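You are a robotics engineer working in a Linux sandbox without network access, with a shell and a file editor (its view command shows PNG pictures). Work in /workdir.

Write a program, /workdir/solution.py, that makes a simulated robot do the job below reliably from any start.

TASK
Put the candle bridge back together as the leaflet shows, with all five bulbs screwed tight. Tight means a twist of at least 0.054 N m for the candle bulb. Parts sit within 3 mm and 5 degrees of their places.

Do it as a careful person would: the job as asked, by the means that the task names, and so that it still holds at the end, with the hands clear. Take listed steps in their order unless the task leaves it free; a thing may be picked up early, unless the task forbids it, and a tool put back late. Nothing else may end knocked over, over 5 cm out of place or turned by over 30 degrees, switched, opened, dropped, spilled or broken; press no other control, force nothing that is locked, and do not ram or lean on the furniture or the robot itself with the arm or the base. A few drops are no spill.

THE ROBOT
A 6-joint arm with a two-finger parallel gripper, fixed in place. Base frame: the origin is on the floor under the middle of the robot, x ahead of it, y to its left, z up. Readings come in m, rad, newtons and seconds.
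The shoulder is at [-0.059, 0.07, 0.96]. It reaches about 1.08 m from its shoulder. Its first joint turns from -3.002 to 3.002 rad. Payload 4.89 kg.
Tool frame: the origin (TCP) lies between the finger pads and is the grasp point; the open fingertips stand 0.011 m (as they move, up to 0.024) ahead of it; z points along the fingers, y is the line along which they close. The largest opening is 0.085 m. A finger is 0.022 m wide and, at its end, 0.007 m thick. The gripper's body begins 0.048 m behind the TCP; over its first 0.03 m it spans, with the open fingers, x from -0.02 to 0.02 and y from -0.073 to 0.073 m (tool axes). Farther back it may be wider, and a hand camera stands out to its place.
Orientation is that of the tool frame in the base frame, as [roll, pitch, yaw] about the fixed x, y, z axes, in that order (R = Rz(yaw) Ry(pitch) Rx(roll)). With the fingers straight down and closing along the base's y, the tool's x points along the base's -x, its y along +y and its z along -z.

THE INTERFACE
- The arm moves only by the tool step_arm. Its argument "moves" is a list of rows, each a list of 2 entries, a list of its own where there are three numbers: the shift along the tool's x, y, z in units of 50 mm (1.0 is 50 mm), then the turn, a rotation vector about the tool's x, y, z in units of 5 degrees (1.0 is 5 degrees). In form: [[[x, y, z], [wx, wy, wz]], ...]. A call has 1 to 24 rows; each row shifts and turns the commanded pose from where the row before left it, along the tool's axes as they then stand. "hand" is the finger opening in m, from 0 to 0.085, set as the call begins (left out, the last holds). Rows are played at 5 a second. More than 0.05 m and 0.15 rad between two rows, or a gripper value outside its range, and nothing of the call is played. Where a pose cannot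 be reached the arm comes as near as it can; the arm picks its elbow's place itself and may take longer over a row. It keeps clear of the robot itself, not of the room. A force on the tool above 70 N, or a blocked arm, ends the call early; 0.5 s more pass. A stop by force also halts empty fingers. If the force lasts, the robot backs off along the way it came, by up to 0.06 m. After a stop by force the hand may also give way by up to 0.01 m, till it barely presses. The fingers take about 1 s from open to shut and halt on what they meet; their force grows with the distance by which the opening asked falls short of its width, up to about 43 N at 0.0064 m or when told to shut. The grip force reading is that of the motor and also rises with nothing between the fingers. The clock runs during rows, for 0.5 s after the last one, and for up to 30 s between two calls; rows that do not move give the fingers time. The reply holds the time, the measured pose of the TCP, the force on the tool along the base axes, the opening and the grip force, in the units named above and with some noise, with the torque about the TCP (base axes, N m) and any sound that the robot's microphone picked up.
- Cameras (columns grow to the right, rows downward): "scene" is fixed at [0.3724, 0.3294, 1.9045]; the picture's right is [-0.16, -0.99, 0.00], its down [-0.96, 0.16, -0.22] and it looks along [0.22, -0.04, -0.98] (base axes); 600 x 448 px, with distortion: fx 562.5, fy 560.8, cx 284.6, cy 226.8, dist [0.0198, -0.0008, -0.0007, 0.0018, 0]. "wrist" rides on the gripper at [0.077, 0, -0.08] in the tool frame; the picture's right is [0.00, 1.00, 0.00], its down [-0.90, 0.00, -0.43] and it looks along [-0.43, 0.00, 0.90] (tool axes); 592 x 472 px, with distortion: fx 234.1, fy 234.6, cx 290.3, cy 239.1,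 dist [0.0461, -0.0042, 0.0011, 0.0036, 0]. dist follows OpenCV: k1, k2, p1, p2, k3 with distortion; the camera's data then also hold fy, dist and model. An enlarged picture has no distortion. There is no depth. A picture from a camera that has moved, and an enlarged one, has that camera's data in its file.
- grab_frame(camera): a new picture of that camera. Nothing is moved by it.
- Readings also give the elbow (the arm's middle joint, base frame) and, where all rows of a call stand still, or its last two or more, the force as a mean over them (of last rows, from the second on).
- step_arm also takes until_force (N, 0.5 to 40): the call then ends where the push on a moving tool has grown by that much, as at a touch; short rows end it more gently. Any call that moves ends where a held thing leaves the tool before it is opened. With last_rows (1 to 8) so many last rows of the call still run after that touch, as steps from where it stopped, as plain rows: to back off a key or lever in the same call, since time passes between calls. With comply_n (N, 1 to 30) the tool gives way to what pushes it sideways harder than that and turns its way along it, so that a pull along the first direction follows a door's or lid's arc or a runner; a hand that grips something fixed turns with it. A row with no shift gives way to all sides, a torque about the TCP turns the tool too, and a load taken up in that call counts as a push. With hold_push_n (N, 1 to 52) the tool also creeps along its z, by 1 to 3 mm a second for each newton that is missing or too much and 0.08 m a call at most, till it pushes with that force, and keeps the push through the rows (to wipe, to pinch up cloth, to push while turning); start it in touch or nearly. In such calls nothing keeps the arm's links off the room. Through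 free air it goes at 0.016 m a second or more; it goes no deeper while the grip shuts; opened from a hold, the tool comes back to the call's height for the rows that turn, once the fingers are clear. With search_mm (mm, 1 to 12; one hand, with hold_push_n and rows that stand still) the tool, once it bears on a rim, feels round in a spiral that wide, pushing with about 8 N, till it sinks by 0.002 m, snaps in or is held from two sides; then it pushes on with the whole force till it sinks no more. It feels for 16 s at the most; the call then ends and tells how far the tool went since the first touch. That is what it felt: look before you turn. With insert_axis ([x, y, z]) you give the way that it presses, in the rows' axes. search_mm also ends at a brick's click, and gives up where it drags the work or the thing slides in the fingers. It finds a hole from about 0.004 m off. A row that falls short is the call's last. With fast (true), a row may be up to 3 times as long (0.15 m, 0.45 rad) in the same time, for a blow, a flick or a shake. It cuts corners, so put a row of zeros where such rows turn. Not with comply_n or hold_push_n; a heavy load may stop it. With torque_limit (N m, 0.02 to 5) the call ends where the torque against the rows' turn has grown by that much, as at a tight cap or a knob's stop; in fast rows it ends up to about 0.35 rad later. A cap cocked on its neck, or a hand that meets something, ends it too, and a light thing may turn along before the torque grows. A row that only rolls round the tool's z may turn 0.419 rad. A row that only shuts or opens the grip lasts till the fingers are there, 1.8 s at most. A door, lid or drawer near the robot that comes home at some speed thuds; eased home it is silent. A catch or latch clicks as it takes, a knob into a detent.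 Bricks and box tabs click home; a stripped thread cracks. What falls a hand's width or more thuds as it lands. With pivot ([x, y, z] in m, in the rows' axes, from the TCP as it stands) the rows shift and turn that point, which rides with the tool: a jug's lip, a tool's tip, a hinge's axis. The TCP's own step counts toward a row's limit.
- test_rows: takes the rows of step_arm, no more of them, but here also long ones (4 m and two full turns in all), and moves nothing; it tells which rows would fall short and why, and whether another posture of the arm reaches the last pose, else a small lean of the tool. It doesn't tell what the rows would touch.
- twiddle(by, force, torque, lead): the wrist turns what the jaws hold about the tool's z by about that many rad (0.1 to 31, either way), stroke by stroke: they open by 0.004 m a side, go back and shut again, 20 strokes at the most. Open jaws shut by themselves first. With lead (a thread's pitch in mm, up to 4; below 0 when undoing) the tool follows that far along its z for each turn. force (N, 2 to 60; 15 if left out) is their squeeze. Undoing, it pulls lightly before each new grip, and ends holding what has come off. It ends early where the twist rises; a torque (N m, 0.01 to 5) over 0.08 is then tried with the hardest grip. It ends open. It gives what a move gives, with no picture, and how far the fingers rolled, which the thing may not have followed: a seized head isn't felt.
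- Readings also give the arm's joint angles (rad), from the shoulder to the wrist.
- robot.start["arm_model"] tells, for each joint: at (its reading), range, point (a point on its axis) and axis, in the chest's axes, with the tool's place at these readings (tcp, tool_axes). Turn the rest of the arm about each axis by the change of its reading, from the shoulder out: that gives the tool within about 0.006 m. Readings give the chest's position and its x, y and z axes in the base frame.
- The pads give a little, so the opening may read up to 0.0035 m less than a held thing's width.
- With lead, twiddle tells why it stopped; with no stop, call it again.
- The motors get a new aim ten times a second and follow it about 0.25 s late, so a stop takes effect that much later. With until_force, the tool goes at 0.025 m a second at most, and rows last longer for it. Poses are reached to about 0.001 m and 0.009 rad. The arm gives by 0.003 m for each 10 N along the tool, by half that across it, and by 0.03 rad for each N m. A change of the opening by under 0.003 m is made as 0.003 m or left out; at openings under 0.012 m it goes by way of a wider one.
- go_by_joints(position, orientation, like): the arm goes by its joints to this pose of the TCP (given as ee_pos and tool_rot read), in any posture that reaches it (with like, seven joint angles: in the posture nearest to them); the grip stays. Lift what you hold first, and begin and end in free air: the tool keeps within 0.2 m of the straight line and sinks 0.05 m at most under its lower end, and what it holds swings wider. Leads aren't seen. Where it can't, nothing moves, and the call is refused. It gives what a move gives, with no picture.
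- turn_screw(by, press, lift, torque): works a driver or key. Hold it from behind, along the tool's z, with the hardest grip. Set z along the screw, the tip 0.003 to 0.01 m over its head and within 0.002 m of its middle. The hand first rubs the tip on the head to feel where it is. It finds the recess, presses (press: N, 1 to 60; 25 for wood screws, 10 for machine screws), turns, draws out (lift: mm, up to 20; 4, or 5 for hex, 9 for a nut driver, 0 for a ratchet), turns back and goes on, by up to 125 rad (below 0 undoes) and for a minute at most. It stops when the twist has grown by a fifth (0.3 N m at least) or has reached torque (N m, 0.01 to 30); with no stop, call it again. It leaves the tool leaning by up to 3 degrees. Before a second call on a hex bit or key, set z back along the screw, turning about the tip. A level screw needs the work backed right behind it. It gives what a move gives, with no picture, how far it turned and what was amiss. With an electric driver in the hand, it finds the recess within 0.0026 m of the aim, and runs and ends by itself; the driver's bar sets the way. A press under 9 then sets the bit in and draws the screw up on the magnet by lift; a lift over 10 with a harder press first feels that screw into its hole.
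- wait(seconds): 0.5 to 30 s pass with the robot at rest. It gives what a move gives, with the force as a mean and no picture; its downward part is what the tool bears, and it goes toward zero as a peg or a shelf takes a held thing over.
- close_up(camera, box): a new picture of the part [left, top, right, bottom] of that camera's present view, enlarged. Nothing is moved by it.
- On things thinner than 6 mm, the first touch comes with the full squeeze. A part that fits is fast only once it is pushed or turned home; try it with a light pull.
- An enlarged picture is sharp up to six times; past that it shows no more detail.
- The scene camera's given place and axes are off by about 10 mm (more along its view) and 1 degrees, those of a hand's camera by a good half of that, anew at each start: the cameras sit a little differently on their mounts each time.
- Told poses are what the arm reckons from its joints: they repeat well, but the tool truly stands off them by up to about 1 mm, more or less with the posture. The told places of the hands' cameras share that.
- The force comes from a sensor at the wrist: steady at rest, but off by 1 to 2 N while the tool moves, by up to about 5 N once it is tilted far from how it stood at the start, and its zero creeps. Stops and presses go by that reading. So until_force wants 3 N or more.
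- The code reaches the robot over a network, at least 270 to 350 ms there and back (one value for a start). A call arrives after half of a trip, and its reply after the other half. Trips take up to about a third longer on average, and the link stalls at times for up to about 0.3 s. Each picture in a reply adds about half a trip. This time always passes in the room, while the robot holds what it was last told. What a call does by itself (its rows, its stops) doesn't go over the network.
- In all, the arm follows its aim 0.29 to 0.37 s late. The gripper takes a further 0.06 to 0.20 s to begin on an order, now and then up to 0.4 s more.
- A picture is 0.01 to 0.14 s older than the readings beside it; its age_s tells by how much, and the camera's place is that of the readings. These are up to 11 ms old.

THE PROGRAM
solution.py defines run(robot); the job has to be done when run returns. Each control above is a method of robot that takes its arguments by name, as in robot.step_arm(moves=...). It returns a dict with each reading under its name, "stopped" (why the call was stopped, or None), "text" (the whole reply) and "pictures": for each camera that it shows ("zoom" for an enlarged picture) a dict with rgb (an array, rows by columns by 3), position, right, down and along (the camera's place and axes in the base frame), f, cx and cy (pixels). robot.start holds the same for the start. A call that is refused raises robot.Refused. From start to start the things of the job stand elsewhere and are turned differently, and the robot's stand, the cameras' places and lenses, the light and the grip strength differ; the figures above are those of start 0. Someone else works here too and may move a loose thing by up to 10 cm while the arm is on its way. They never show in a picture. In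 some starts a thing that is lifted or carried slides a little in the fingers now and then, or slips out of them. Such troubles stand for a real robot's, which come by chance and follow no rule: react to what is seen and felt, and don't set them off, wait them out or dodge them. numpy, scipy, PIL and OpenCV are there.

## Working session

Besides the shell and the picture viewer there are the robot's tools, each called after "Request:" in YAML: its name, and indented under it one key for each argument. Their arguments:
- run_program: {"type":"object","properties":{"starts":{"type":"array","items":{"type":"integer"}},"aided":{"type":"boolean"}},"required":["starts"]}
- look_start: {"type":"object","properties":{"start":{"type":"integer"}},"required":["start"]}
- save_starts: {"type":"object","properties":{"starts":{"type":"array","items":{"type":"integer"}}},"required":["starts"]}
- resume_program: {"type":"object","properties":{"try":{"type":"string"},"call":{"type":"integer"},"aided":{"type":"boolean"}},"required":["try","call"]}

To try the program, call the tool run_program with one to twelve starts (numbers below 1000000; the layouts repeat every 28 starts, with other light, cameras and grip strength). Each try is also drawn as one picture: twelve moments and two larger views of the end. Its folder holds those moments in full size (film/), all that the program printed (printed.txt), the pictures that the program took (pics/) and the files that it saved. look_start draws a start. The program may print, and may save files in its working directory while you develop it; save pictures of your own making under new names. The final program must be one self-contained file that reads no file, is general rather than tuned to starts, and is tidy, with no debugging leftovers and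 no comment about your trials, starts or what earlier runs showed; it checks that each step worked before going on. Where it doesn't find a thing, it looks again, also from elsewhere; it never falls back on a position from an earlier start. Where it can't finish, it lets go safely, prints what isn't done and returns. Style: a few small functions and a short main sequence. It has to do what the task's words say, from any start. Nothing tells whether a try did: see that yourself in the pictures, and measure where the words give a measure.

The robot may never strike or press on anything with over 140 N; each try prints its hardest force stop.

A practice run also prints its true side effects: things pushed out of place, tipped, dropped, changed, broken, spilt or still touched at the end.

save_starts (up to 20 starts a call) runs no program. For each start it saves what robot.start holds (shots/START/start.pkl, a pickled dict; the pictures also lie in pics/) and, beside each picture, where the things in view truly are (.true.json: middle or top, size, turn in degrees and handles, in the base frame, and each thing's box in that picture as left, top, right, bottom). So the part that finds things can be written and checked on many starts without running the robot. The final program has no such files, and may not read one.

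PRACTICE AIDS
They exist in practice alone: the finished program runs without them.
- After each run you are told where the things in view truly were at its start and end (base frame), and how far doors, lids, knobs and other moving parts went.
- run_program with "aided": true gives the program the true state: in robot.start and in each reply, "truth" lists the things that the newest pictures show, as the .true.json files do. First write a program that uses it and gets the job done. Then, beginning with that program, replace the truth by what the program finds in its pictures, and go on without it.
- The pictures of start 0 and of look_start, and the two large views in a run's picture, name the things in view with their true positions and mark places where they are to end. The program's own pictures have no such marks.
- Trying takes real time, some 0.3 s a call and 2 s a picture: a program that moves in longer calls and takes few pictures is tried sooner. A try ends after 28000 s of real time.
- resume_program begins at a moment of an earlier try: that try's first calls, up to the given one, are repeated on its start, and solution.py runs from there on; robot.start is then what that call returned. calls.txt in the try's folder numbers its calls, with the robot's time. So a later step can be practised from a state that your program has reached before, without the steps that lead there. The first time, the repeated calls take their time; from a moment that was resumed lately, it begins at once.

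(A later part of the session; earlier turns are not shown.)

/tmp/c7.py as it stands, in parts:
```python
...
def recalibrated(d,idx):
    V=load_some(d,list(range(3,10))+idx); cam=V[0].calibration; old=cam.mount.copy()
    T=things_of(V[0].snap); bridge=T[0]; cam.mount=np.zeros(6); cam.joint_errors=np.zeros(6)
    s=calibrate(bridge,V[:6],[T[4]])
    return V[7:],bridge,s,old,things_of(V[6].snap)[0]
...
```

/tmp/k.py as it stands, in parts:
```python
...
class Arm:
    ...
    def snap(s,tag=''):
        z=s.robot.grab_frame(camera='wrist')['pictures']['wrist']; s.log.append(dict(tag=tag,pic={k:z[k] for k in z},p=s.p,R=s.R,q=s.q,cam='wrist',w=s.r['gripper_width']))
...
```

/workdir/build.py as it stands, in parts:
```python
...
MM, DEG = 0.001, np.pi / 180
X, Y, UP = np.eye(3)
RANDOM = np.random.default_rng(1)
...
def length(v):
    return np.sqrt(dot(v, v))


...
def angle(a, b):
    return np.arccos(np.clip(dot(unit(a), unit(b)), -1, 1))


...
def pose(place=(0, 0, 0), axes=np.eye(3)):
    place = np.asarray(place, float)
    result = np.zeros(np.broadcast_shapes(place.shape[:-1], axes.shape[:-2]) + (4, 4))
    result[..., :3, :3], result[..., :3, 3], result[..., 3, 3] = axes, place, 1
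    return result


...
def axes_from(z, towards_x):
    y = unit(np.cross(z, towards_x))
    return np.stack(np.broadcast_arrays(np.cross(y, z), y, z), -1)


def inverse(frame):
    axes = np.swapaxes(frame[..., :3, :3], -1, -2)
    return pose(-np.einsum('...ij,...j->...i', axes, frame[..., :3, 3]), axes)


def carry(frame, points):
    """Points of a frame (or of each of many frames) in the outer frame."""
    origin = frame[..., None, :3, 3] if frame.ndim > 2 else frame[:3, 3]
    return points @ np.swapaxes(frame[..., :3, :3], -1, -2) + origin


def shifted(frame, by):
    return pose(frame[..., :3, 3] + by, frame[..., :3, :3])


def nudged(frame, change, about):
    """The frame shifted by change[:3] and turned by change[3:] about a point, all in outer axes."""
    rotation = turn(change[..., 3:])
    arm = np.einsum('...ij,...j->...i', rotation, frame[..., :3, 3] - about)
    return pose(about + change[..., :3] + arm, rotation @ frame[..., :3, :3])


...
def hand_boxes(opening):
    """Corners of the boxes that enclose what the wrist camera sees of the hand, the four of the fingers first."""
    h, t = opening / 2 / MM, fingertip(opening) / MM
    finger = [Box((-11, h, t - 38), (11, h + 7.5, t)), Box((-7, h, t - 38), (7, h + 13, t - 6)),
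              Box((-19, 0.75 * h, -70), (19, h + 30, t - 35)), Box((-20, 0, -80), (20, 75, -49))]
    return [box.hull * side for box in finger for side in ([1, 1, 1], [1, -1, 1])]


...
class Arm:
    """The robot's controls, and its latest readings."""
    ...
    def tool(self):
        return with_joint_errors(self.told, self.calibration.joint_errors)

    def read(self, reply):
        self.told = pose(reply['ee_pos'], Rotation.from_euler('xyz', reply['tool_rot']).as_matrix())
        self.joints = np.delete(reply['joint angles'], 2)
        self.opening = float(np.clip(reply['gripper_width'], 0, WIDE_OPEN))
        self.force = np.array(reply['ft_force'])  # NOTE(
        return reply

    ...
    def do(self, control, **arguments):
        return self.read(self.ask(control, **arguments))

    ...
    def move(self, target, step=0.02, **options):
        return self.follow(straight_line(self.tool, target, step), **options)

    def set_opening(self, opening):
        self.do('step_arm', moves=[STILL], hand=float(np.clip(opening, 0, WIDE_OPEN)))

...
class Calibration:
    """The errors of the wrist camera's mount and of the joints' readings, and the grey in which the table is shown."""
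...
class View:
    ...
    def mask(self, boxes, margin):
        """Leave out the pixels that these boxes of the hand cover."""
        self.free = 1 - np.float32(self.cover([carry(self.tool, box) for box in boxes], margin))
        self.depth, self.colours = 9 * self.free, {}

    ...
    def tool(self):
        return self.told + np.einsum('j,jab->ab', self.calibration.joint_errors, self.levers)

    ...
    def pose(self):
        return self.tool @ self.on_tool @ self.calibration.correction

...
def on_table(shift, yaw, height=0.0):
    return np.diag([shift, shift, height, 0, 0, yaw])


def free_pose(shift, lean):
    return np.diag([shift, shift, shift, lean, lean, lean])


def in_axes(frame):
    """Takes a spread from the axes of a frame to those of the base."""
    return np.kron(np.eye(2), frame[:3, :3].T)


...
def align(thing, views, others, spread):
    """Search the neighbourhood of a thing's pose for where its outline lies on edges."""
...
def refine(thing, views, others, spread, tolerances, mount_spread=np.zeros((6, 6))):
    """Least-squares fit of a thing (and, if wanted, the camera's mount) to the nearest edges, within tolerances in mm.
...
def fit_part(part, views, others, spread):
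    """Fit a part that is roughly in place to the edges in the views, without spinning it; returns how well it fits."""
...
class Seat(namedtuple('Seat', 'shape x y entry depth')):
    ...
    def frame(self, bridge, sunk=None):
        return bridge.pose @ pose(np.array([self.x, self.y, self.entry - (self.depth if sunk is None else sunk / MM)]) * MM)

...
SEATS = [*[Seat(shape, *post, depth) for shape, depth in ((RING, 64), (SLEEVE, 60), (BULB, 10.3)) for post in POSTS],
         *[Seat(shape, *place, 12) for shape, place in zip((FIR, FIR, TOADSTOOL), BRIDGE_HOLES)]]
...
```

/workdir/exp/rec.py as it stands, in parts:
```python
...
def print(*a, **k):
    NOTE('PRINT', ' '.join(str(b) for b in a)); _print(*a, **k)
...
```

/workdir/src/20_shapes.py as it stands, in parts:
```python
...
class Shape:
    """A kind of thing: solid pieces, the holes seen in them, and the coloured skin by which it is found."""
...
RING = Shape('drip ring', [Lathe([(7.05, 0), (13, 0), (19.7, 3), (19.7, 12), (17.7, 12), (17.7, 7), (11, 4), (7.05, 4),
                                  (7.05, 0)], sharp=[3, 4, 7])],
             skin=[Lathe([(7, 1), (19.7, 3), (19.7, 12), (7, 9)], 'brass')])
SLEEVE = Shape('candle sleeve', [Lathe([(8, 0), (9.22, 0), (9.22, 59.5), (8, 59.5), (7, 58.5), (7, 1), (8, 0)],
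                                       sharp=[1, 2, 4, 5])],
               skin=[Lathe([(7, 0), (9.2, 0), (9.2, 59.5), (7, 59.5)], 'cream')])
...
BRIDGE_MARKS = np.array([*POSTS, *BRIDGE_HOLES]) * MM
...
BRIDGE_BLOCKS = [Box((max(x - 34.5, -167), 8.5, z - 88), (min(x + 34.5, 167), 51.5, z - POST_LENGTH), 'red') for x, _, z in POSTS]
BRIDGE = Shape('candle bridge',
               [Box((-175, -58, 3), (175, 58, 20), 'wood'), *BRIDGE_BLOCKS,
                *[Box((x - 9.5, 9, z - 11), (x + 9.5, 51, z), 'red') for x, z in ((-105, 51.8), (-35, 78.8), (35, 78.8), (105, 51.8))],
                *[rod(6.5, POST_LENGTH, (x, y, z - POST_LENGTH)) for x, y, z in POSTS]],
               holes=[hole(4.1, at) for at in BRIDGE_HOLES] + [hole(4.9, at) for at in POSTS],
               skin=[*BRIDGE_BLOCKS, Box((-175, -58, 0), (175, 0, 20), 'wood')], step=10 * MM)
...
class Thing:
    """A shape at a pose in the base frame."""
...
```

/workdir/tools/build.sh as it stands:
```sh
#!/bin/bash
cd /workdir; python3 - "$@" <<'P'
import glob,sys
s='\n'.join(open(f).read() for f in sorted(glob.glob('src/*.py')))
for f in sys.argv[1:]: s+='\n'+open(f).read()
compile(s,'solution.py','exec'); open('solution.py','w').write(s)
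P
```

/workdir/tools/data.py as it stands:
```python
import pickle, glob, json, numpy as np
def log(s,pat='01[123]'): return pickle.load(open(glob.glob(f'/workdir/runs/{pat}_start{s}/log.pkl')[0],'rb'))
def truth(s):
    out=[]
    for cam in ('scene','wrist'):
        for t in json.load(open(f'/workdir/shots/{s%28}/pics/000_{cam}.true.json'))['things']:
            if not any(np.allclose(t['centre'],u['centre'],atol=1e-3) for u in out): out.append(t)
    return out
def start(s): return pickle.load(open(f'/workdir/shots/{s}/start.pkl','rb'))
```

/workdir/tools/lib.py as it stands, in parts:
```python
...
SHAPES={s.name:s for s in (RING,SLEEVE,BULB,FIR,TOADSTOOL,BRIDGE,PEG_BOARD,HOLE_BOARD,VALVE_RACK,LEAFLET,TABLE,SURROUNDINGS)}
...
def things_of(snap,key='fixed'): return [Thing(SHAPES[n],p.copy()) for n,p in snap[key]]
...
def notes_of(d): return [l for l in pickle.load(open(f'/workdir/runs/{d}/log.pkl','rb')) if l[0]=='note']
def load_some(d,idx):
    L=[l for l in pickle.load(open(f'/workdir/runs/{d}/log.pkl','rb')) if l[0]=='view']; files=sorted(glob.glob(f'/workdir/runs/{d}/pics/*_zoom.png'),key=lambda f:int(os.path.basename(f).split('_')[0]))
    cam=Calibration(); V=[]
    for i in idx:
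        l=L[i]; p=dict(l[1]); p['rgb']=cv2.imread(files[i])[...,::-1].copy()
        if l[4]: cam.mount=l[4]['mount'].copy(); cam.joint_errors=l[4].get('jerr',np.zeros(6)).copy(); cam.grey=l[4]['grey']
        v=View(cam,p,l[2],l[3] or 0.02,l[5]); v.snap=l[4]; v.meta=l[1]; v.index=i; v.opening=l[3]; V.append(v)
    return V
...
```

Request:
resume_program:
  try: "036_start58"
  call: 291

```text
start 58: the program ran to its end; ended at 924 s after 26 calls; force stops 0; side effects: none; picture: runs/038_start58/film.png
truly, at the start (base frame, m): candle bridge middle [0.691, 0.179, 0.821], turned -91.0 degrees; drip ring middle [0.684, 0.642, 0.746], turned 133.0 degrees; candle sleeve middle [0.759, 0.583, 0.77], turned -47.0 degrees; drip ring middle [0.853, 0.462, 0.746], turned 17.0 degrees; candle sleeve middle [0.503, 0.207, 0.77], turned 159.0 degrees; drip ring middle [0.617, 0.403, 0.758], turned -37.0 degrees; candle sleeve middle [0.788, 0.356, 0.77], turned -151.0 degrees; drip ring middle [0.579, 0.236, 0.746], turned -133.0 degrees; candle sleeve middle [0.811, 0.543, 0.77], turned 50.0 degrees; drip ring middle [0.554, 0.316, 0.746], turned 65.0 degrees; candle sleeve middle [0.844, 0.366, 0.77], turned 161.0 degrees; fir tree middle [0.514, 0.063, 0.777], turned 151.0 degrees; toadstool middle [0.828, 0.008, 0.768], turned -22.0 degrees; fir tree middle [0.844, -0.14, 0.777], turned -114.0 degrees; candle bulb middle [0.497, -0.167, 0.748], turned -100.0 degrees; candle bulb middle [0.604, 0.02, 0.748], turned -139.0 degrees
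truly, at the end (base frame, m): candle bridge middle [0.69, 0.181, 0.821], turned -92.0 degrees; drip ring middle [0.716, 0.041, 0.791], turned 135.0 degrees; candle sleeve middle [0.716, 0.041, 0.819], turned -59.0 degrees; drip ring middle [0.722, 0.25, 0.818], turned -10.0 degrees; candle sleeve middle [0.724, 0.32, 0.819], turned 155.0 degrees; drip ring middle [0.721, 0.181, 0.845], turned -38.0 degrees; candle sleeve middle [0.72, 0.18, 0.873], turned -152.0 degrees; drip ring middle [0.718, 0.111, 0.818], turned -132.0 degrees; candle sleeve middle [0.723, 0.25, 0.846], turned 54.0 degrees; drip ring middle [0.724, 0.32, 0.791], turned 99.0 degrees; candle sleeve middle [0.719, 0.111, 0.846], turned 162.0 degrees; fir tree middle [0.514, 0.063, 0.777], turned 151.0 degrees; toadstool middle [0.828, 0.008, 0.768], turned -22.0 degrees; fir tree middle [0.844, -0.14, 0.777], turned -114.0 degrees; candle bulb middle [0.497, -0.167, 0.748], turned -100.0 degrees; candle bulb middle [0.604, 0.02, 0.748], turned -139.0 degrees
t: 880.1
ee_pos: [0.7196, 0.0182, 0.8692]
tool_rot: [-3.142, 1.135, -1.466]
ft_force: [3.0, -1.0, -0.6]
mean force: [-0.39, -2.55, 4.94]
ft_torque: [0.46, 0.05, -0.17]
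gripper_width: 0.0152
grip_force: 39.5
joint angles: [-0.475, 0.794, 0.0, 1.342, 1.269, 0.71, -2.569]
elbow: [0.333, -0.1318, 1.258]
joints allow a turn about the tool's z of: [5.585, -0.349]
the tool went since the first touch: [0.0011, -0.0035, -0.005]
chest position: [0.0001, 0.0001, 0.9599]
chest axes: [[1.0, 0.0001, -0.0001], [-0.0001, 1.0, 0.0], [0.0001, 0.0, 1.0]]
stopped in row 1: it sank and bears again, or is held from two sides; the commanded pose is now the measured one
0 None [0.  0.  0.1] [ 2.8 -0.8  0.4] [ 2.6 -0.7  0.3] [0.37, -0.03, -0.18]
1 None [-0.9 -0.5  0.9] [ 0.8 -0.7 -4.8] [-0.2 -1.6 -0.5] [0.32, 0.08, -0.15]
2 None [-0.1 -0.3  1.5] [-2.5 -2.2 -0.7] [-2.3 -2.4 -0.4] [0.3, 0.16, 0.03]
4 None [0.9 0.6 4.5] [-0.3 -2.3 -1.1] [-0.1 -2.4 -1.3] [0.36, 0.12, -0.09]
6 None [-0.2 -0.1  5.7] [-0.2 -1.9 -1.1] [-0.4 -2.1 -0.8] [0.3, 0.07, -0.14]
8 None [ 0.  -0.   7.6] [ 0.1 -2.  -0.7] [ 0.1 -2.3 -0.8] [0.3, 0.11, -0.08]
12 None [-0.3 -0.3 12.1] [ 0.4 -2.2 -1.3] [ 0.7 -2.4 -1.4] [0.38, 0.14, 0.01]
16 None [-0.2  0.1 16.4] [ 0.2 -2.2 -0.8] [ 0.  -2.2 -0.7] [0.3, 0.11, -0.07]
8 None [-0.2 -0.2  8.6] [-0.1 -2.8 -1.1] [-0.1 -2.5 -0.6] [0.28, 0.11, -0.09]
4 None [-0.1 -0.2  3.1] [-0.8 -2.  -0.8] [-0.8 -2.1 -0.6] [0.26, 0.05, -0.16]
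0 None [-0.5 -0.1  0. ] [-2.  -2.3 -1.5] [-2.3 -2.4 -1.6] [0.17, 0.09, -0.05]
-1 None [ 0.2 -0.3 -0.3] [-2.1 -4.3  1.1] [-2.3 -4.6  0.1] [0.27, 0.18, -0.07]
open [-0.1 -2.4 -0.9]
```

```bash
cd /workdir && cat /tmp/s.py; python3 /tmp/s.py 036_start58 "[100,102,103,104,105,106]" 3 560
```

```text
exec(open('/workdir/tools/lib.py').read())
show(sys.argv[1],eval(sys.argv[2]),cols=int(sys.argv[3]) if len(sys.argv)>3 else 3,size=int(sys.argv[4]) if len(sys.argv)>4 else 440)
```

View /tmp/a.png

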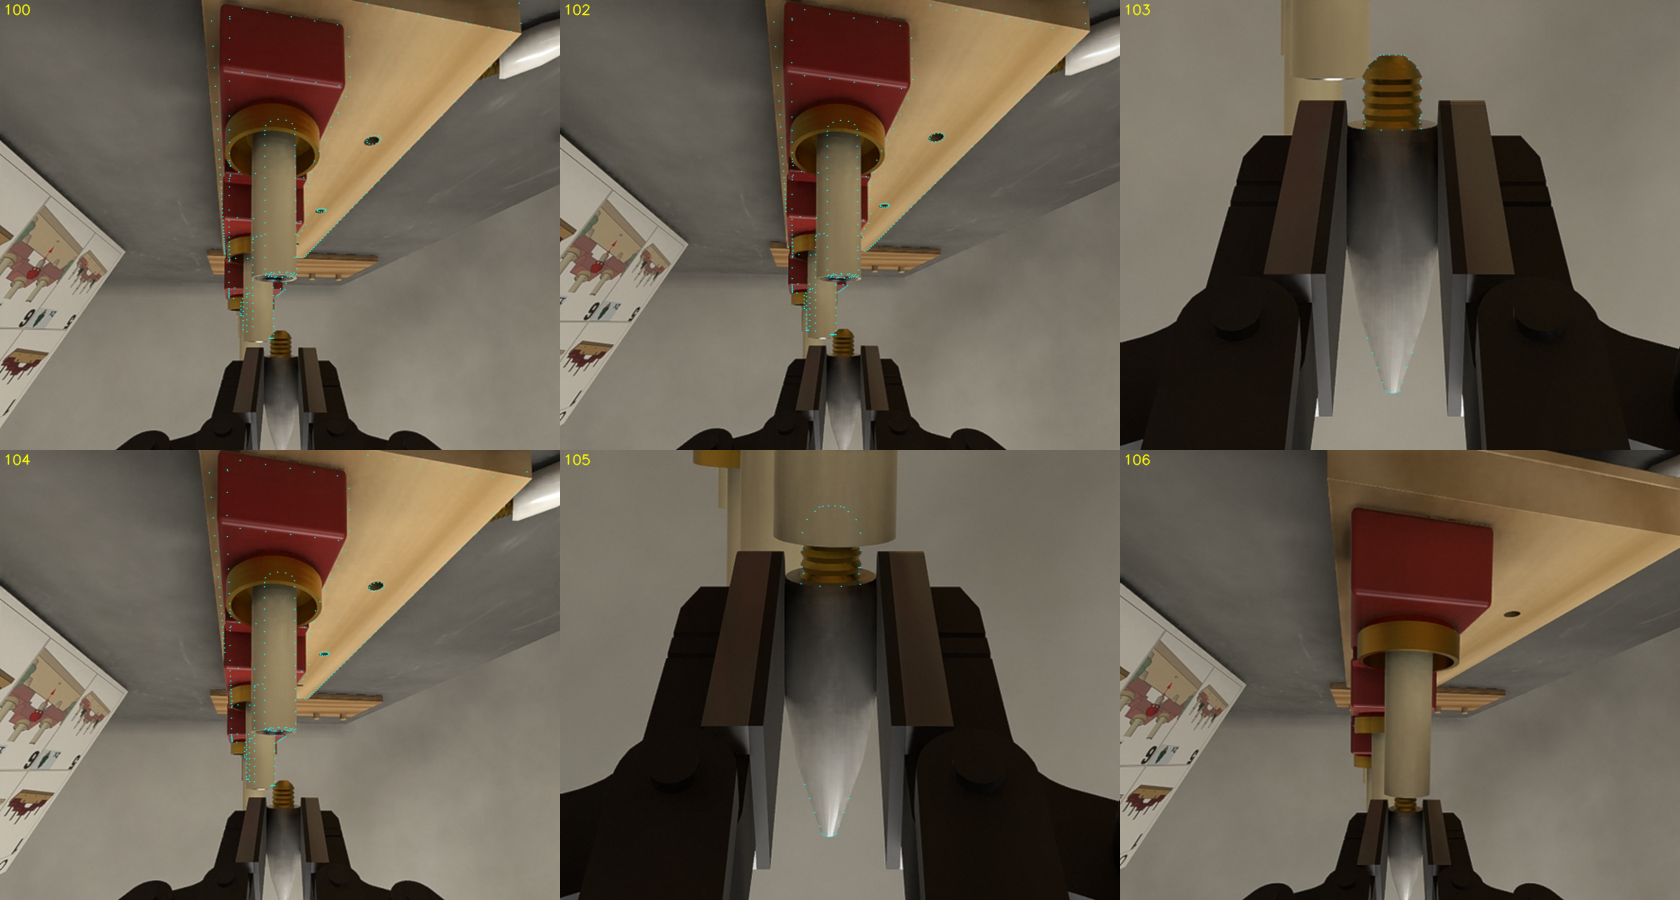

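```bash
cd /workdir && cat > /tmp/c8.py <<'E'
import sys; argv=sys.argv; sys.argv=argv[:1]
exec(open('/tmp/c7.py').read().split("if __name__")[0])
import copy
def moved(self,by):
    t=copy.copy(self); t.at,t.hull,t.low,t.high=(v+by for v in (self.at,self.hull,self.low,self.high)); return t
@functools.cache
def bridge_with(seats):
    return Shape('b',BRIDGE.pieces+[moved(s.shape.pieces[0],s.frame(Thing(BRIDGE,pose()))[:3,3]) for s in seats],BRIDGE.holes,skin=BRIDGE_BLOCKS,step=10*MM)
for d in argv[1:]:
    N=notes_of(d)
    idx=sorted({n[2] for n in N if n[1]=='insert' and (n[2]<105 or '58' not in d)})
    V,bridge,s,old,oldbridge=recalibrated(d,idx)
    print(d)
    for v in V:
        if v.snap['held'] not in('candle bulb','fir tree','toadstool'): continue
        seats=[SEATS[k] for k in v.snap['filled']]
        start=pose(things_of(v.snap)[0].pose[:3,3]*[1,1,0]+bridge.pose[2,3]*UP,things_of(v.snap)[0].pose[:3,:3])
        out=[]
        for mode in 0,1,2:
          inc=tuple(s for s in seats if s.shape in(RING,SLEEVE)) if mode else ()
          P=[];S=[]
          for rep in range(4):
            b=Thing(bridge_with(inc),nudged(start,np.random.randn(6)*[1*MM,1*MM,0,0,0,0.2*DEG],start[:3,3]))
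            scr=[Thing(s_.shape,s_.frame(b)) for s_ in seats if s_ not in inc]+things_of(v.snap,'loose')+[Thing(SHAPES[v.snap['held']],v.tool@inverse(v.snap['grip']))]
            align(b,[v],scr,on_table(2*MM,0.4*DEG)); s0=refine(b,[v],scr,on_table(1*MM,0.3*DEG),(1.5,1,0.7))
            s1=refine(b,[v],scr,free_pose(0.7*MM,0.15*DEG),(1,0.6,0.5)) if mode<2 else refine(b,[v],scr,free_pose(1*MM,0.25*DEG),(1.5,1,0.7,0.6,0.5))
            foot=(v.tool@inverse(v.snap['grip']))[:3,3]
            marks=carry(b.pose,BRIDGE_MARKS); k=np.argmin(length(marks-foot)); P.append((marks[k]-carry(start,BRIDGE_MARKS)[k])/MM); S.append((s0,s1))
          out.append('%s %s %.1f'%(np.mean(S,0).round(2),np.mean(P,0).round(1),length(np.std(P,0))))
        print('  ',v.index,v.snap['held'][-5:],' | '.join(out))
E
python3 /tmp/c8.py 036_start58 032_start11 036_start73
```

```text
036_start58
   92  bulb [0.77 0.71] [-1.7 -2.3  0. ] 0.1 | [0.82 0.73] [-1.5 -2.6  0.2] 0.0 | [0.82 0.72] [-1.5 -2.6  0.2] 0.0
   100  bulb [0.83 0.82] [ 3.3 -4.6  0. ] 0.0 | [0.89 0.85] [ 3.1 -4.6  0.2] 0.0 | [0.89 0.86] [ 3.1 -4.6  0.3] 0.0
   102  bulb [0.82 0.81] [ 2.2 -3.4 -0. ] 0.0 | [0.84 0.82] [ 1.8 -3.4  0.2] 0.0 | [0.84 0.82] [ 1.7 -3.2  0.3] 0.0
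   104  bulb [0.82 0.81] [ 3.4 -3.1 -0. ] 0.0 | [0.86 0.85] [ 3.3 -3.   0.2] 0.0 | [0.86 0.87] [ 3.2 -2.8  0.3] 0.0
032_start11
   79  bulb [0.55 0.52] [1.9 1.9 0.5] 0.0 | [0.6  0.67] [2.  1.4 1. ] 0.1 | [0.6  0.73] [1.5 1.6 1.3] 0.1
   87  bulb [0.68 0.66] [-2.8  2.4  0.1] 0.0 | [0.7 0.7] [-2.8  2.2  0.4] 0.0 | [0.71 0.71] [-2.7  2.   0.7] 0.0
   98  bulb [0.74 0.69] [0.3 1.  0.2] 0.1 | [0.79 0.75] [0.2 0.9 0.5] 0.0 | [0.79 0.78] [0.1 0.8 0.9] 0.0
   111  bulb [0.71 0.64] [-0.2  1.7 -0. ] 0.0 | [0.72 0.68] [-0.3  1.8  0.3] 0.0 | [0.72 0.7 ] [-0.3  1.8  0.4] 0.0
   122  bulb [0.64 0.58] [1.2 0.6 0. ] 0.1 | [0.71 0.68] [1.1 0.7 0.4] 0.0 | [0.71 0.71] [1.  0.6 0.6] 0.0
   130  tree [0.9  0.88] [-0.   0.1  0.6] 0.0 | [0.91 0.88] [-0.   0.1  0.6] 0.0 | [0.91 0.88] [-0.1  0.2  0.7] 0.0
   136  tree [0.56 0.57] [ 0.2 -2.4  0.3] 2.2 | [0.55 0.55] [-0.3 -2.5  0.4] 1.9 | [0.58 0.61] [-2.3 -3.6  0.5] 2.2
   143 stool [0.78 0.76] [ 0.6 -0.1  0.4] 0.0 | [0.78 0.75] [ 0.6 -0.   0.4] 0.1 | [0.78 0.76] [0.3 0.2 0.8] 0.0
036_start73
   88  bulb [0.89 0.83] [ 0.1 -0.1 -0.1] 0.0 | [0.82 0.73] [ 0.3 -0.6  0.1] 0.0 | [0.82 0.75] [ 0.2 -0.7  0.3] 0.0
   99  bulb [0.73 0.68] [-0.8 -0.1 -0. ] 0.0 | [0.76 0.71] [-0.9  0.   0.3] 0.0 | [0.76 0.71] [-0.9 -0.1  0.4] 0.0
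   110  bulb [0.96 0.94] [-0.2  0.4  0.4] 0.0 | [0.93 0.88] [-0.7  0.5  0.5] 0.1 | [0.92 0.89] [-0.8  0.5  0.6] 0.1
   121  bulb [0.65 0.63] [0.2 0.6 0.1] 0.0 | [0.73 0.7 ] [0.1 0.7 0.3] 0.0 | [0.73 0.7 ] [0.1 0.7 0.3] 0.0
   132  bulb [0.67 0.61] [-0.8 -0.2 -0.1] 0.0 | [0.77 0.71] [-0.3 -0.   0.3] 0.0 | [0.78 0.73] [-0.3  0.   0.4] 0.0
   140  tree [0.95 0.94] [0.  0.7 0.1] 0.0 | [0.95 0.94] [0.  0.7 0.1] 0.0 | [0.95 0.94] [0.  0.6 0.1] 0.0
   146  tree [0.92 0.91] [-0.5 -0.1  0.1] 0.0 | [0.92 0.91] [-0.5 -0.1  0.1] 0.0 | [0.92 0.91] [-0.5 -0.1  0.1] 0.0
   152 stool [0.79 0.75] [ 0.7 -0.1  0.3] 0.0 | [0.78 0.75] [ 0.7 -0.1  0.3] 0.0 | [0.78 0.74] [ 0.6 -0.1  0.4] 0.0
```

```bash
cd /workdir && grep -E "^v13[3-8] " runs/032_start11/notes.txt | cut -c1-200; python3 /tmp/s.py 032_start11 "[135,136,137]" 3 560
```

```text
v133 c413 inspect <tree [ 652 -166  765] t54> [<tree [ 651 -167  765] t54>] []
v133 c413 plan cost 2.1 tilt 6/60 w 31.8+5.0
v134 c415 pre <tree [ 650 -167  765] t54> 0.90 (-0.23 0.05 0.00)
v134 c417 grip None 1.53 31.90 31.80 (0.40 0.70 0.90)
v135 c421 held <tree [421 159 819] t1> 0.82 (0.46 -0.71 0.07) 1.04
v136 c422 slid (0.48 0.57 0.49) (-4.38 0.90 0.00)
v136 c422 bridge <bridge [487 244 823] t0>
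v136 c423 insert stopped in row 7: FORCE -1.21 12.00 (-0.24 -0.00) (0.60 1.40 1.90)
v136 c424 feel stopped in row 1: it sank and bears again, or is held from two sides 10.79 (-2.74 4.00) (1.10 1.70 1.40)
v137 c427 slid (0.59 0.52 0.60) (1.80 -4.39 0.00)
v137 c427 bridge <bridge [489 239 823] t0>
v137 c427 sits <tree [420 158 786] t2> 0.87 (2.79 0.54 0.86) 2.21
v138 c430 slid (0.30 0.61 0.55) (0.36 5.02 0.00)
v138 c430 bridge <bridge [490 244 823] t0>
v138 c430 sits <tree [419 161 785] t0> 0.98 (0.20 -0.49 -0.18) 0.42
```

View /tmp/a.png

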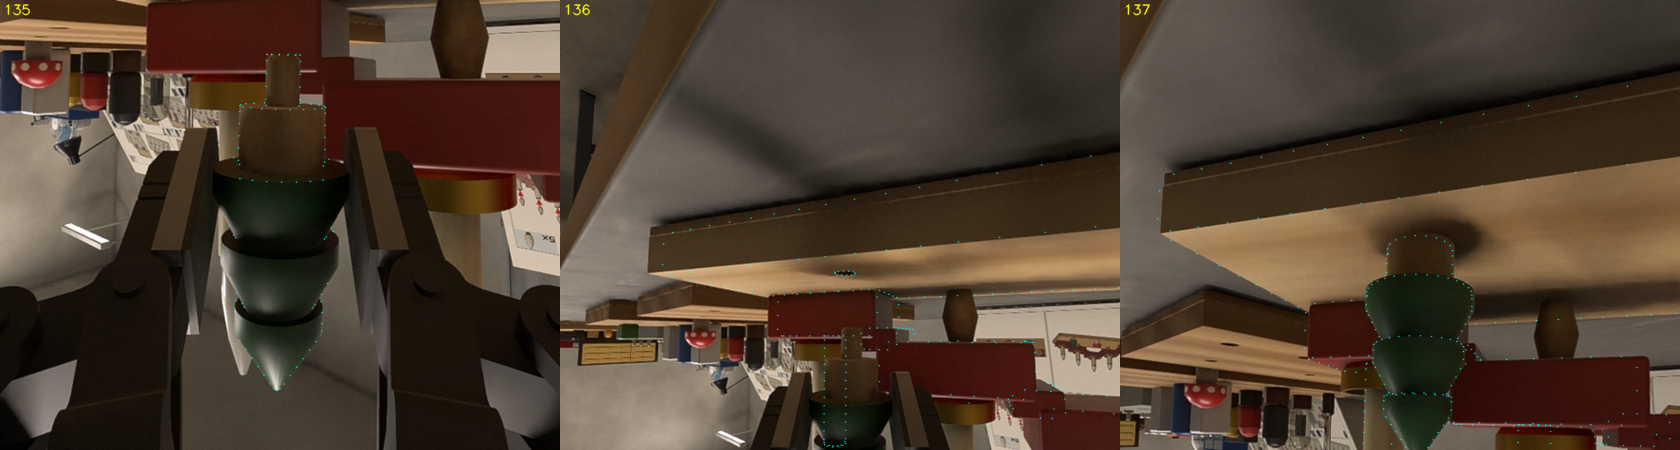

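```bash
cd /workdir && cat > /tmp/c9.py <<'E'
import sys; argv=sys.argv; sys.argv=argv[:1]
exec(open('/tmp/c7.py').read().split("if __name__")[0])
def old(B,view,scr):
    fits=[]
    for reach in 0.5,2,5:
        b=Thing(BRIDGE,B.pose); screens=scr(b)
        align(b,[view],screens,on_table(reach*MM,0.2*reach*DEG))
        fits.append((refine(b,[view],screens,on_table(1*MM,0.3*DEG),(1.5,1,0.7))-0.02*reach,b))
        if fits[-1][0]>0.72: break
    s,b=max(fits,key=lambda f:f[0]); B.pose=b.pose
    refine(b,[view],screens,free_pose(0.7*MM,0.15*DEG),(1,0.6,0.5)); return s,b
def mk(sh,le,tol):
  def new(B,view,scr):
    fits=[]
    for reach in 0.5,2,5:
        b=Thing(BRIDGE,B.pose); screens=scr(b)
        align(b,[view],screens,on_table(reach*MM,0.2*reach*DEG)+free_pose(0.5*sh*MM,0.5*le*DEG))
        fits.append((refine(b,[view],screens,free_pose(sh*MM,le*DEG),tol)-0.02*reach,b))
        if fits[-1][0]>0.72: break
    s,b=max(fits,key=lambda f:f[0])
    B.pose=pose(B.pose[:3,3]+(b.middle-B.middle)*[1,1,0],axes_from(UP,b.pose[:3,0])); return s,b
  return new
for d in argv[1:]:
    N=notes_of(d)
    idx=sorted({n[2] for n in N if n[1]=='slid' and (n[2]<105 or '58' not in d)})
    V,bridge,s,_,_=recalibrated(d,idx)
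    print(d,len(V))
    for name,f in ('old',old),('1/.2',mk(1,0.2,(1.5,1,0.7,0.7))),('.7/.15',mk(0.7,0.15,(1.5,1,0.7,0.7))),('1/.3',mk(1,0.3,(1.5,1,0.7,0.7))):
        B=Thing(BRIDGE,bridge.pose); R=[]
        for v in V:
            seats=[SEATS[k] for k in v.snap['filled']]
            scr=lambda b:[Thing(s_.shape,s_.frame(b)) for s_ in seats]+things_of(v.snap,'loose')+([Thing(SHAPES[v.snap['held']],v.tool@inverse(v.snap['grip']))] if v.snap['held'] else [])
            before=carry(B.pose,BRIDGE_MARKS); s,b=f(B,v,scr); marks=carry(b.pose,BRIDGE_MARKS); k=np.argmin(length(marks-v.tool[:3,3]))
            R.append([s,*(marks[k]-before[k])/MM,length(carry(B.pose,BRIDGE_MARKS)-before).max()/MM])
        R=np.array(R); print('  %7s'%name,'support',np.percentile(R[:,0],[0,10,50]).round(2),'rms',np.sqrt((R[:,1:]**2).mean(0)).round(2),'max',np.abs(R[:,1:]).max(0).round(1))
E
(python3 /tmp/c9.py 036_start58 032_start11 036_start73 > /tmp/o1 & python3 /tmp/c9.py 036_start77 032_start7 032_start16 > /tmp/o2; wait); cat /tmp/o1 /tmp/o2
```

```text
036_start58 27
      old support [0.76 0.79 0.85] rms [0.35 0.53 0.15 0.74] max [1.1 2.  0.4 2.1]
     1/.2 support [0.76 0.78 0.84] rms [0.39 0.48 0.31 0.74] max [1.  1.9 1.  2.1]
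   .7/.15 support [0.75 0.78 0.85] rms [0.38 0.49 0.26 0.74] max [1.1 1.9 0.7 2.1]
     1/.3 support [0.76 0.78 0.84] rms [0.37 0.52 0.32 0.73] max [0.9 2.1 0.9 2.2]
032_start11 48
      old support [0.59 0.65 0.76] rms [0.62 1.07 0.25 1.67] max [2.  5.9 0.7 8.5]
     1/.2 support [0.63 0.69 0.78] rms [0.56 0.46 0.48 1.08] max [1.6 1.5 1.4 3.6]
   .7/.15 support [0.63 0.68 0.78] rms [0.57 0.44 0.44 1.07] max [1.7 1.4 1.3 3.5]
     1/.3 support [0.64 0.69 0.78] rms [0.6  0.47 0.52 0.98] max [2.  1.5 1.4 3.7]
036_start73 49
      old support [0.65 0.72 0.86] rms [0.34 0.34 0.25 0.55] max [1.  1.2 0.6 1.4]
     1/.2 support [0.65 0.73 0.86] rms [0.39 0.34 0.53 0.59] max [1.2 0.8 1.9 1.2]
   .7/.15 support [0.65 0.73 0.86] rms [0.38 0.31 0.48 0.57] max [1.1 0.7 1.7 1.1]
     1/.3 support [0.65 0.74 0.86] rms [0.42 0.35 0.53 0.6 ] max [1.2 0.8 1.9 1.2]
036_start77 52
      old support [0.67 0.71 0.81] rms [0.38 0.37 0.17 0.59] max [1.1 1.  0.4 1.3]
     1/.2 support [0.68 0.72 0.82] rms [0.46 0.38 0.38 0.68] max [1.5 1.  1.1 1.5]
   .7/.15 support [0.68 0.72 0.82] rms [0.48 0.37 0.36 0.66] max [1.2 1.  1.1 1.4]
     1/.3 support [0.68 0.72 0.82] rms [0.58 0.42 0.38 0.74] max [2.2 1.2 1.1 2.2]
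032_start7 48
      old support [0.61 0.74 0.81] rms [0.37 0.27 0.17 0.63] max [0.8 0.6 0.3 1.5]
     1/.2 support [0.61 0.75 0.81] rms [0.49 0.31 0.34 0.67] max [1.6 0.9 0.8 1.4]
   .7/.15 support [0.6  0.74 0.81] rms [0.45 0.3  0.32 0.64] max [1.6 0.9 0.9 1.5]
     1/.3 support [0.6  0.74 0.81] rms [0.54 0.29 0.35 0.72] max [1.5 0.9 0.8 1.8]
032_start16 48
      old support [0.61 0.64 0.76] rms [0.46 0.32 0.19 0.69] max [1.6 0.9 0.5 1.8]
     1/.2 support [0.63 0.68 0.77] rms [0.62 0.4  0.41 0.82] max [1.4 1.3 1.  1.8]
   .7/.15 support [0.63 0.68 0.78] rms [0.58 0.42 0.38 0.8 ] max [1.5 1.2 1.  2. ]
     1/.3 support [0.63 0.68 0.77] rms [0.63 0.42 0.4  0.81] max [1.5 1.2 1.  1.9]
```

```bash
cd /workdir && cat > exp/e19.py <<'E'
np.set_printoptions(suppress=True, precision=2)
def main(robot):
    arm = Arm.__new__(Arm); arm.robot = robot; arm.calibration = Calibration(); arm.read(robot.start)
    print(robot.start['text'])
    t0 = arm.tool
    for h in [0, -5, -10, -15, -18, -20, -22, -24, -25]:
        s = arm.move(shifted(t0, h * MM * UP), until_force=20); f = arm.force
        r = arm.do('wait', seconds=1)
        print(h, s, (arm.tool - t0)[:3, 3] / MM, f, arm.force, r['ft_torque'])
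    arm.set_opening(0.03); arm.do('wait', seconds=1); print('open', arm.force)
run = main
E
tools/build.sh exp/e19.py
```

```text
(no output)
```

Request:
resume_program:
  try: "036_start58"
  call: 292

```text
start 58: the program ran to its end; ended at 917 s after 20 calls; force stops 0; side effects: none; picture: runs/039_start58/film.png
truly, at the start (base frame, m): candle bridge middle [0.691, 0.179, 0.821], turned -91.0 degrees; drip ring middle [0.684, 0.642, 0.746], turned 133.0 degrees; candle sleeve middle [0.759, 0.583, 0.77], turned -47.0 degrees; drip ring middle [0.853, 0.462, 0.746], turned 17.0 degrees; candle sleeve middle [0.503, 0.207, 0.77], turned 159.0 degrees; drip ring middle [0.617, 0.403, 0.758], turned -37.0 degrees; candle sleeve middle [0.788, 0.356, 0.77], turned -151.0 degrees; drip ring middle [0.579, 0.236, 0.746], turned -133.0 degrees; candle sleeve middle [0.811, 0.543, 0.77], turned 50.0 degrees; drip ring middle [0.554, 0.316, 0.746], turned 65.0 degrees; candle sleeve middle [0.844, 0.366, 0.77], turned 161.0 degrees; fir tree middle [0.514, 0.063, 0.777], turned 151.0 degrees; toadstool middle [0.828, 0.008, 0.768], turned -22.0 degrees; fir tree middle [0.844, -0.14, 0.777], turned -114.0 degrees; candle bulb middle [0.497, -0.167, 0.748], turned -100.0 degrees; candle bulb middle [0.604, 0.02, 0.748], turned -139.0 degrees
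truly, at the end (base frame, m): candle bridge middle [0.69, 0.181, 0.821], turned -92.0 degrees; drip ring middle [0.715, 0.04, 0.791], turned 135.0 degrees; candle sleeve middle [0.715, 0.04, 0.819], turned -60.0 degrees; drip ring middle [0.722, 0.25, 0.818], turned -10.0 degrees; candle sleeve middle [0.725, 0.32, 0.819], turned 156.0 degrees; drip ring middle [0.72, 0.18, 0.845], turned -38.0 degrees; candle sleeve middle [0.72, 0.18, 0.873], turned -153.0 degrees; drip ring middle [0.718, 0.11, 0.818], turned -132.0 degrees; candle sleeve middle [0.722, 0.25, 0.846], turned 54.0 degrees; drip ring middle [0.724, 0.32, 0.791], turned 99.0 degrees; candle sleeve middle [0.718, 0.11, 0.846], turned 162.0 degrees; fir tree middle [0.514, 0.063, 0.777], turned 151.0 degrees; toadstool middle [0.828, 0.008, 0.768], turned -22.0 degrees; fir tree middle [0.844, -0.14, 0.777], turned -114.0 degrees; candle bulb middle [0.497, -0.167, 0.748], turned -100.0 degrees; candle bulb middle [0.604, 0.02, 0.748], turned -139.0 degrees
t: 882.6
ee_pos: [0.7192, 0.018, 0.8926]
tool_rot: [3.133, 1.126, -1.468]
ft_force: [0.1, -0.7, -7.4]
mean force: [-0.18, -0.58, -7.62]
ft_torque: [0.22, 0.12, -0.04]
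gripper_width: 0.0152
grip_force: 39.5
joint angles: [-0.473, 0.763, 0.0, 1.328, 1.232, 0.719, -2.562]
elbow: [0.325, -0.1278, 1.267]
joints allow a turn about the tool's z of: [5.585, -0.349]
chest position: [0.0001, 0.0, 0.9599]
chest axes: [[1.0, 0.0, -0.0001], [0.0, 1.0, 0.0], [0.0001, 0.0, 1.0]]
0 None [-0.  -0.1 -0.1] [ 0.  -0.8 -7.4] [ 0.  -0.9 -7.2] [0.19, 0.07, -0.05]
-5 None [ 0.4 -1.6 -3.4] [ 0.1 -5.5 -4.3] [ 0.3 -5.4 -4.4] [0.23, 0.12, -0.08]
-10 None [ -0.6   0.1 -10.7] [ 0.  -5.4 -3.8] [ 0.  -4.6 -4.3] [0.22, 0.06, -0.05]
-15 None [ -0.4   0.3 -15.6] [ 0.  -6.1 -3.6] [-0.1 -6.  -4.1] [0.19, -0.06, -0.06]
-18 None [  0.3   0.3 -17.9] [-0.2 -5.9 -4. ] [-0.1 -5.9 -4.2] [0.21, 0.08, -0.1]
-20 None [  0.1   0.1 -19.5] [-0.4 -6.1 -4.3] [ 0.2 -6.2 -4.5] [0.2, 0.03, -0.09]
-22 None [  0.1   0.3 -22.1] [ 0.3 -6.  -3.9] [ 0.1 -5.1 -3.9] [0.21, 0.12, -0.07]
-24 None [  0.3  -0.1 -23.4] [ 0.9 -4.2 -2.7] [ 0.5 -4.3 -2.2] [0.28, 0.2, -0.03]
-25 None [  0.1  -0.  -23.6] [-1.2 -5.4  1.2] [-1.3 -5.1  1.4] [0.23, 0.23, 0.0]
open [ 0.1 -2.1 -0.3]
```

```bash
cd /workdir && cat > /tmp/f2.py <<'E'
exec(open('/workdir/tools/lib.py').read())
def new_fit(part,view,rock=0.3):
    def spread(shift, lean):
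        return np.diag([shift * MM, 0.3 * MM, shift * MM, *np.array([rock, 1, rock]) * lean * DEG]) @ in_axes(view.tool)
    def rough(frame):
        seen = Thing(part.shape, frame)
        align(seen, [view], [], spread(2, 4))
        return refine(seen, [view], [], spread(3, 8), (2, 1.5, 1)), seen
    def polished(seen):
        supports = [fit_part(seen, [view], [], spread(1.5, 4)) for _ in range(3)]
        return supports[-1], seen
    fits = [polished(Thing(part.shape, part.pose))]
    if fits[0][0] < 0.85:
        slid = nudged(part.pose, RANDOM.standard_normal((100, 6)) @ spread(5, 12), view.tool[:3, 3])
        fits += [polished(seen) for _, seen in sorted(map(rough, slid), key=lambda fit: -fit[0])[:4]]
    return fits
for d in sys.argv[1:]:
    N=[n for n in notes_of(d) if n[1]=='held']; V=load_some(d,[n[2] for n in N]); print(d,len(N))
    for n,v in zip(N,V):
        v.mask(hand_boxes(v.opening)[:4],0.5*MM); part=Thing(SHAPES[v.snap['held']],v.tool@inverse(v.snap['grip']))
        F=new_fit(part,v); best=max(F[1:],key=lambda f:f[0]) if F[1:] else None
        t=lambda f:'%.2f %s %4.1f'%(f[0],((f[1].pose[:3,3]-part.pose[:3,3])@v.tool[:3,:3]/MM).round(1),angle(f[1].axis,part.axis)/DEG)
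        o=(n[3][1],Thing(part.shape,n[3][0][1]))
        if best or length(o[1].pose[:3,3]-F[0][1].pose[:3,3])>0.7*MM or length(o[1].pose[:3,3]-part.pose[:3,3])>2.5*MM: print('  ',v.index,part.shape.name[-5:],'old',t(o),'| new',t(F[0]),'|',best and t(best))
E
(python3 /tmp/f2.py 036_start58 032_start11 036_start73 036_start76 > /tmp/o1 & python3 /tmp/f2.py 036_start77 032_start7 032_start16 030_start6 030_start23 > /tmp/o2; wait); cat /tmp/o1 /tmp/o2
```

```text
036_start58 29
   79 leeve old 0.85 [ 0.5  0.3 -1. ]  0.7 | new 0.84 [ 0.6  0.3 -1.1]  0.7 | 0.85 [ 0.6  0.3 -1.1]  0.7
   105  bulb old 0.66 [ 0.5  0.2 -1.3]  5.0 | new 0.67 [ 0.7  0.1 -1.6]  5.2 | 0.68 [ 0.5  0.2 -1.3]  5.0
   141  bulb old 0.91 [-16.9  -0.   -1. ] 33.0 | new 0.73 [-3.4  0.3 -9.8]  1.6 | 0.99 [-16.9  -0.   -1.1] 33.3
   143  bulb old 1.00 [ 1.   0.  -0.9]  0.8 | new 1.00 [ 1.7  0.1 -1.8]  1.2 | None
   166  bulb old 0.94 [ 1.  -0.5 -2.9]  4.9 | new 0.94 [ 1.1 -0.6 -3.1]  5.0 | None
   171  bulb old 0.84 [ 0.1 -0.3 -0.4]  1.3 | new 0.85 [ 0.1 -0.3 -0.5]  1.4 | 0.84 [ 0.  -0.3 -0.4]  1.2
   179  bulb old 0.83 [-13.5   0.3   0.3] 29.3 | new 0.47 [ 3.3  0.8 -8.3]  4.4 | 0.86 [-7.4  0.  -2.2] 19.6
   203  bulb old 0.80 [-0.   0.6 -0. ]  1.5 | new 0.80 [-0.   0.5 -0.1]  1.5 | 0.80 [-0.   0.5 -0.1]  1.5
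   207  bulb old 0.81 [-25.3  -1.2   1.4] 40.0 | new 0.25 [ 2.6 -0.6 -4.8]  1.4 | 1.00 [-21.3  -1.   -4.2] 39.3
032_start11 18
   110  bulb old 0.83 [-0.2 -0.2  0.4]  0.5 | new 0.83 [-0.2 -0.2  0.4]  0.5 | 0.83 [-0.2 -0.2  0.4]  0.5
   129  tree old 0.77 [-0.8  0.5  0.3]  1.2 | new 0.77 [-0.8  0.5  0.3]  1.2 | 0.80 [-0.7  0.4  0.3]  1.0
   135  tree old 0.82 [ 0.7 -0.2 -0.3]  1.0 | new 0.82 [ 0.7 -0.3 -0.4]  1.0 | 0.84 [ 0.7 -0.3 -0.4]  1.0
036_start73 20
   72 leeve old 0.83 [-0.4 -0.2 -0.5]  0.3 | new 0.84 [-0.4 -0.1 -0.6]  0.3 | 0.87 [-0.4 -0.1 -0.5]  0.3
   139  tree old 0.78 [ 0.1  0.  -1. ]  0.9 | new 0.78 [ 0.1  0.  -1. ]  1.0 | 0.79 [ 0.1  0.  -1.1]  1.0
   145  tree old 0.78 [-0.2 -0.6 -0.5]  1.2 | new 0.78 [-0.2 -0.6 -0.5]  1.2 | 0.78 [-0.2 -0.6 -0.4]  1.2
036_start76 19
   70 leeve old 0.84 [ 0.2  0.2 -0.5]  0.1 | new 0.84 [ 0.2  0.2 -0.6]  0.0 | 0.86 [ 0.2  0.2 -0.7]  0.0
   150  tree old 0.77 [-0.3  0.6 -0.9]  1.0 | new 0.77 [-0.2  0.6 -1. ]  1.0 | 0.78 [-0.3  0.6 -1. ]  1.1
   175 stool old 0.76 [0.1 0.2 0.1]  0.5 | new 0.76 [0.1 0.1 0.1]  0.5 | 0.77 [ 0.3  0.1 -0.1]  0.6
036_start77 23
   48 leeve old 0.83 [-0.   0.4 -0.3]  0.1 | new 0.83 [-0.1  0.4 -0.3]  0.1 | 0.83 [-0.   0.4 -0.3]  0.1
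   54 leeve old 0.79 [-0.1 -0.3  0.5]  0.1 | new 0.78 [-0.1 -0.3  0.5]  0.1 | 0.83 [-0.1 -0.3  0.5]  0.1
   78  bulb old 0.86 [-0.5 -0.5  0.8]  2.1 | new 0.88 [-0.1 -1.  -0.2]  0.4 | None
   108  bulb old 0.67 [-9.  -0.   4.6] 21.3 | new 0.73 [-0.8  0.   0.2]  2.3 | 0.77 [-8.9 -0.1  4.2] 22.6
   114  bulb old 0.90 [-0.2 -0.2  0.1]  0.3 | new 0.93 [ 1.6 -0.7 -0.1]  5.6 | None
   121  bulb old 0.83 [-0.2 -0.2  0. ]  1.2 | new 0.83 [-0.1 -0.3 -0. ]  1.3 | 0.83 [-0.1 -0.3  0. ]  1.2
   137  tree old 0.80 [-0.9 -0.9  0.7]  0.5 | new 0.80 [-0.9 -0.9  0.7]  0.6 | 0.82 [-0.9 -0.9  0.7]  0.6
   143  tree old 0.81 [-0.6 -0.4  0.5]  1.0 | new 0.81 [-0.6 -0.5  0.4]  1.0 | 0.82 [-0.6 -0.5  0.4]  1.0
032_start7 18
   132  tree old 0.85 [-0.3  0.  -0.8]  0.8 | new 0.85 [-0.3  0.  -0.9]  0.8 | 0.85 [-0.3  0.  -0.9]  0.8
032_start16 18
   42  ring old 0.78 [-0.3  0.4  0. ]  0.5 | new 0.78 [-0.3  0.4  0.1]  0.6 | 0.82 [-0.3  0.4  0.1]  0.6
   48 leeve old 0.83 [ 0.4  0.2 -0.5]  0.1 | new 0.83 [ 0.4  0.2 -0.5]  0.1 | 0.86 [ 0.4  0.2 -0.5]  0.1
   54 leeve old 0.82 [-0.2  0.   0.4]  0.2 | new 0.83 [-0.2  0.   0.4]  0.2 | 0.85 [-0.2  0.   0.3]  0.2
   66 leeve old 0.84 [ 0.1 -0.7  0.2]  0.3 | new 0.84 [ 0.2 -0.7  0.1]  0.3 | 0.87 [ 0.2 -0.7  0.1]  0.3
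   87  bulb old 0.75 [ 2.5  0.8 -1.6]  2.1 | new 0.75 [ 2.3  0.8 -1.3]  1.6 | 0.75 [ 2.2  0.8 -1.3]  1.6
   147  tree old 0.78 [-0.7  0.7 -0.2]  0.7 | new 0.79 [-0.7  0.8 -0.3]  0.8 | 0.78 [-0.7  0.8 -0.3]  0.8
   153  tree old 0.78 [ 0.   0.3 -0.5]  0.2 | new 0.78 [-0.   0.3 -0.5]  0.2 | 0.78 [-0.   0.3 -0.5]  0.2
030_start6 20
   18  ring old 0.85 [-0.1 -0.1  0. ]  0.7 | new 0.85 [-0.1 -0.1  0. ]  0.7 | 0.86 [-0.2 -0.1  0.1]  0.8
   44  ring old 0.89 [ 1.9 -0.4 -5.2] 23.7 | new 0.42 [-2.6 -0.2  2.7]  1.6 | 0.96 [ 2.  -0.4 -5.3] 23.7
   82  bulb old 0.98 [ 0.2 -0.4 -0.4]  0.2 | new 0.98 [ 0.8 -0.4 -1.1]  1.7 | None
   128  tree old 0.81 [-0.7  0.1  0.8]  1.0 | new 0.80 [-0.6  0.1  0.8]  1.1 | 0.79 [-0.7  0.2  0.8]  1.1
   134  tree old 0.80 [ 0.4  0.1 -0.2]  0.1 | new 0.79 [ 0.4  0.1 -0.2]  0.0 | 0.80 [ 0.4  0.1 -0.3]  0.1
030_start23 19
   42  ring old 0.89 [-2.3 -0.1 -0.4] 22.2 | new 0.60 [-0.1 -0.1 -2. ]  2.5 | 0.97 [-2.2 -0.1 -0.4] 22.2
   56 leeve old 0.84 [ 0.6  0.3 -0.4]  0.2 | new 0.84 [ 0.6  0.3 -0.4]  0.2 | 0.85 [ 0.6  0.3 -0.4]  0.2
   68 leeve old 0.83 [ 0.1 -0.5 -0.4]  0.2 | new 0.85 [ 0.1 -0.5 -0.3]  0.2 | 0.84 [ 0.  -0.5 -0.3]  0.2
   74 leeve old 0.90 [ 2.1  0.2 -2.7]  3.5 | new 0.91 [ 2.3 -0.  -3.1]  4.0 | None
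   80  bulb old 0.82 [ 0.4 -0.1 -0.5]  0.8 | new 0.82 [ 0.4 -0.1 -0.5]  0.8 | 0.83 [ 0.4 -0.1 -0.4]  0.7
   91  bulb old 0.98 [ 0.  -0.5  0.3]  1.3 | new 0.94 [ 0.6 -0.4 -0.6]  0.7 | None
   129  tree old 0.72 [ 0.1  0.7 -0.7]  0.7 | new 0.72 [ 0.1  0.7 -0.6]  0.7 | 0.72 [ 0.1  0.7 -0.6]  0.7
   135  tree old 0.72 [-0.8 -0.2 -0.4]  1.4 | new 0.72 [-0.8 -0.3 -0.4]  1.4 | 0.74 [-0.8 -0.2 -0.4]  1.3
```

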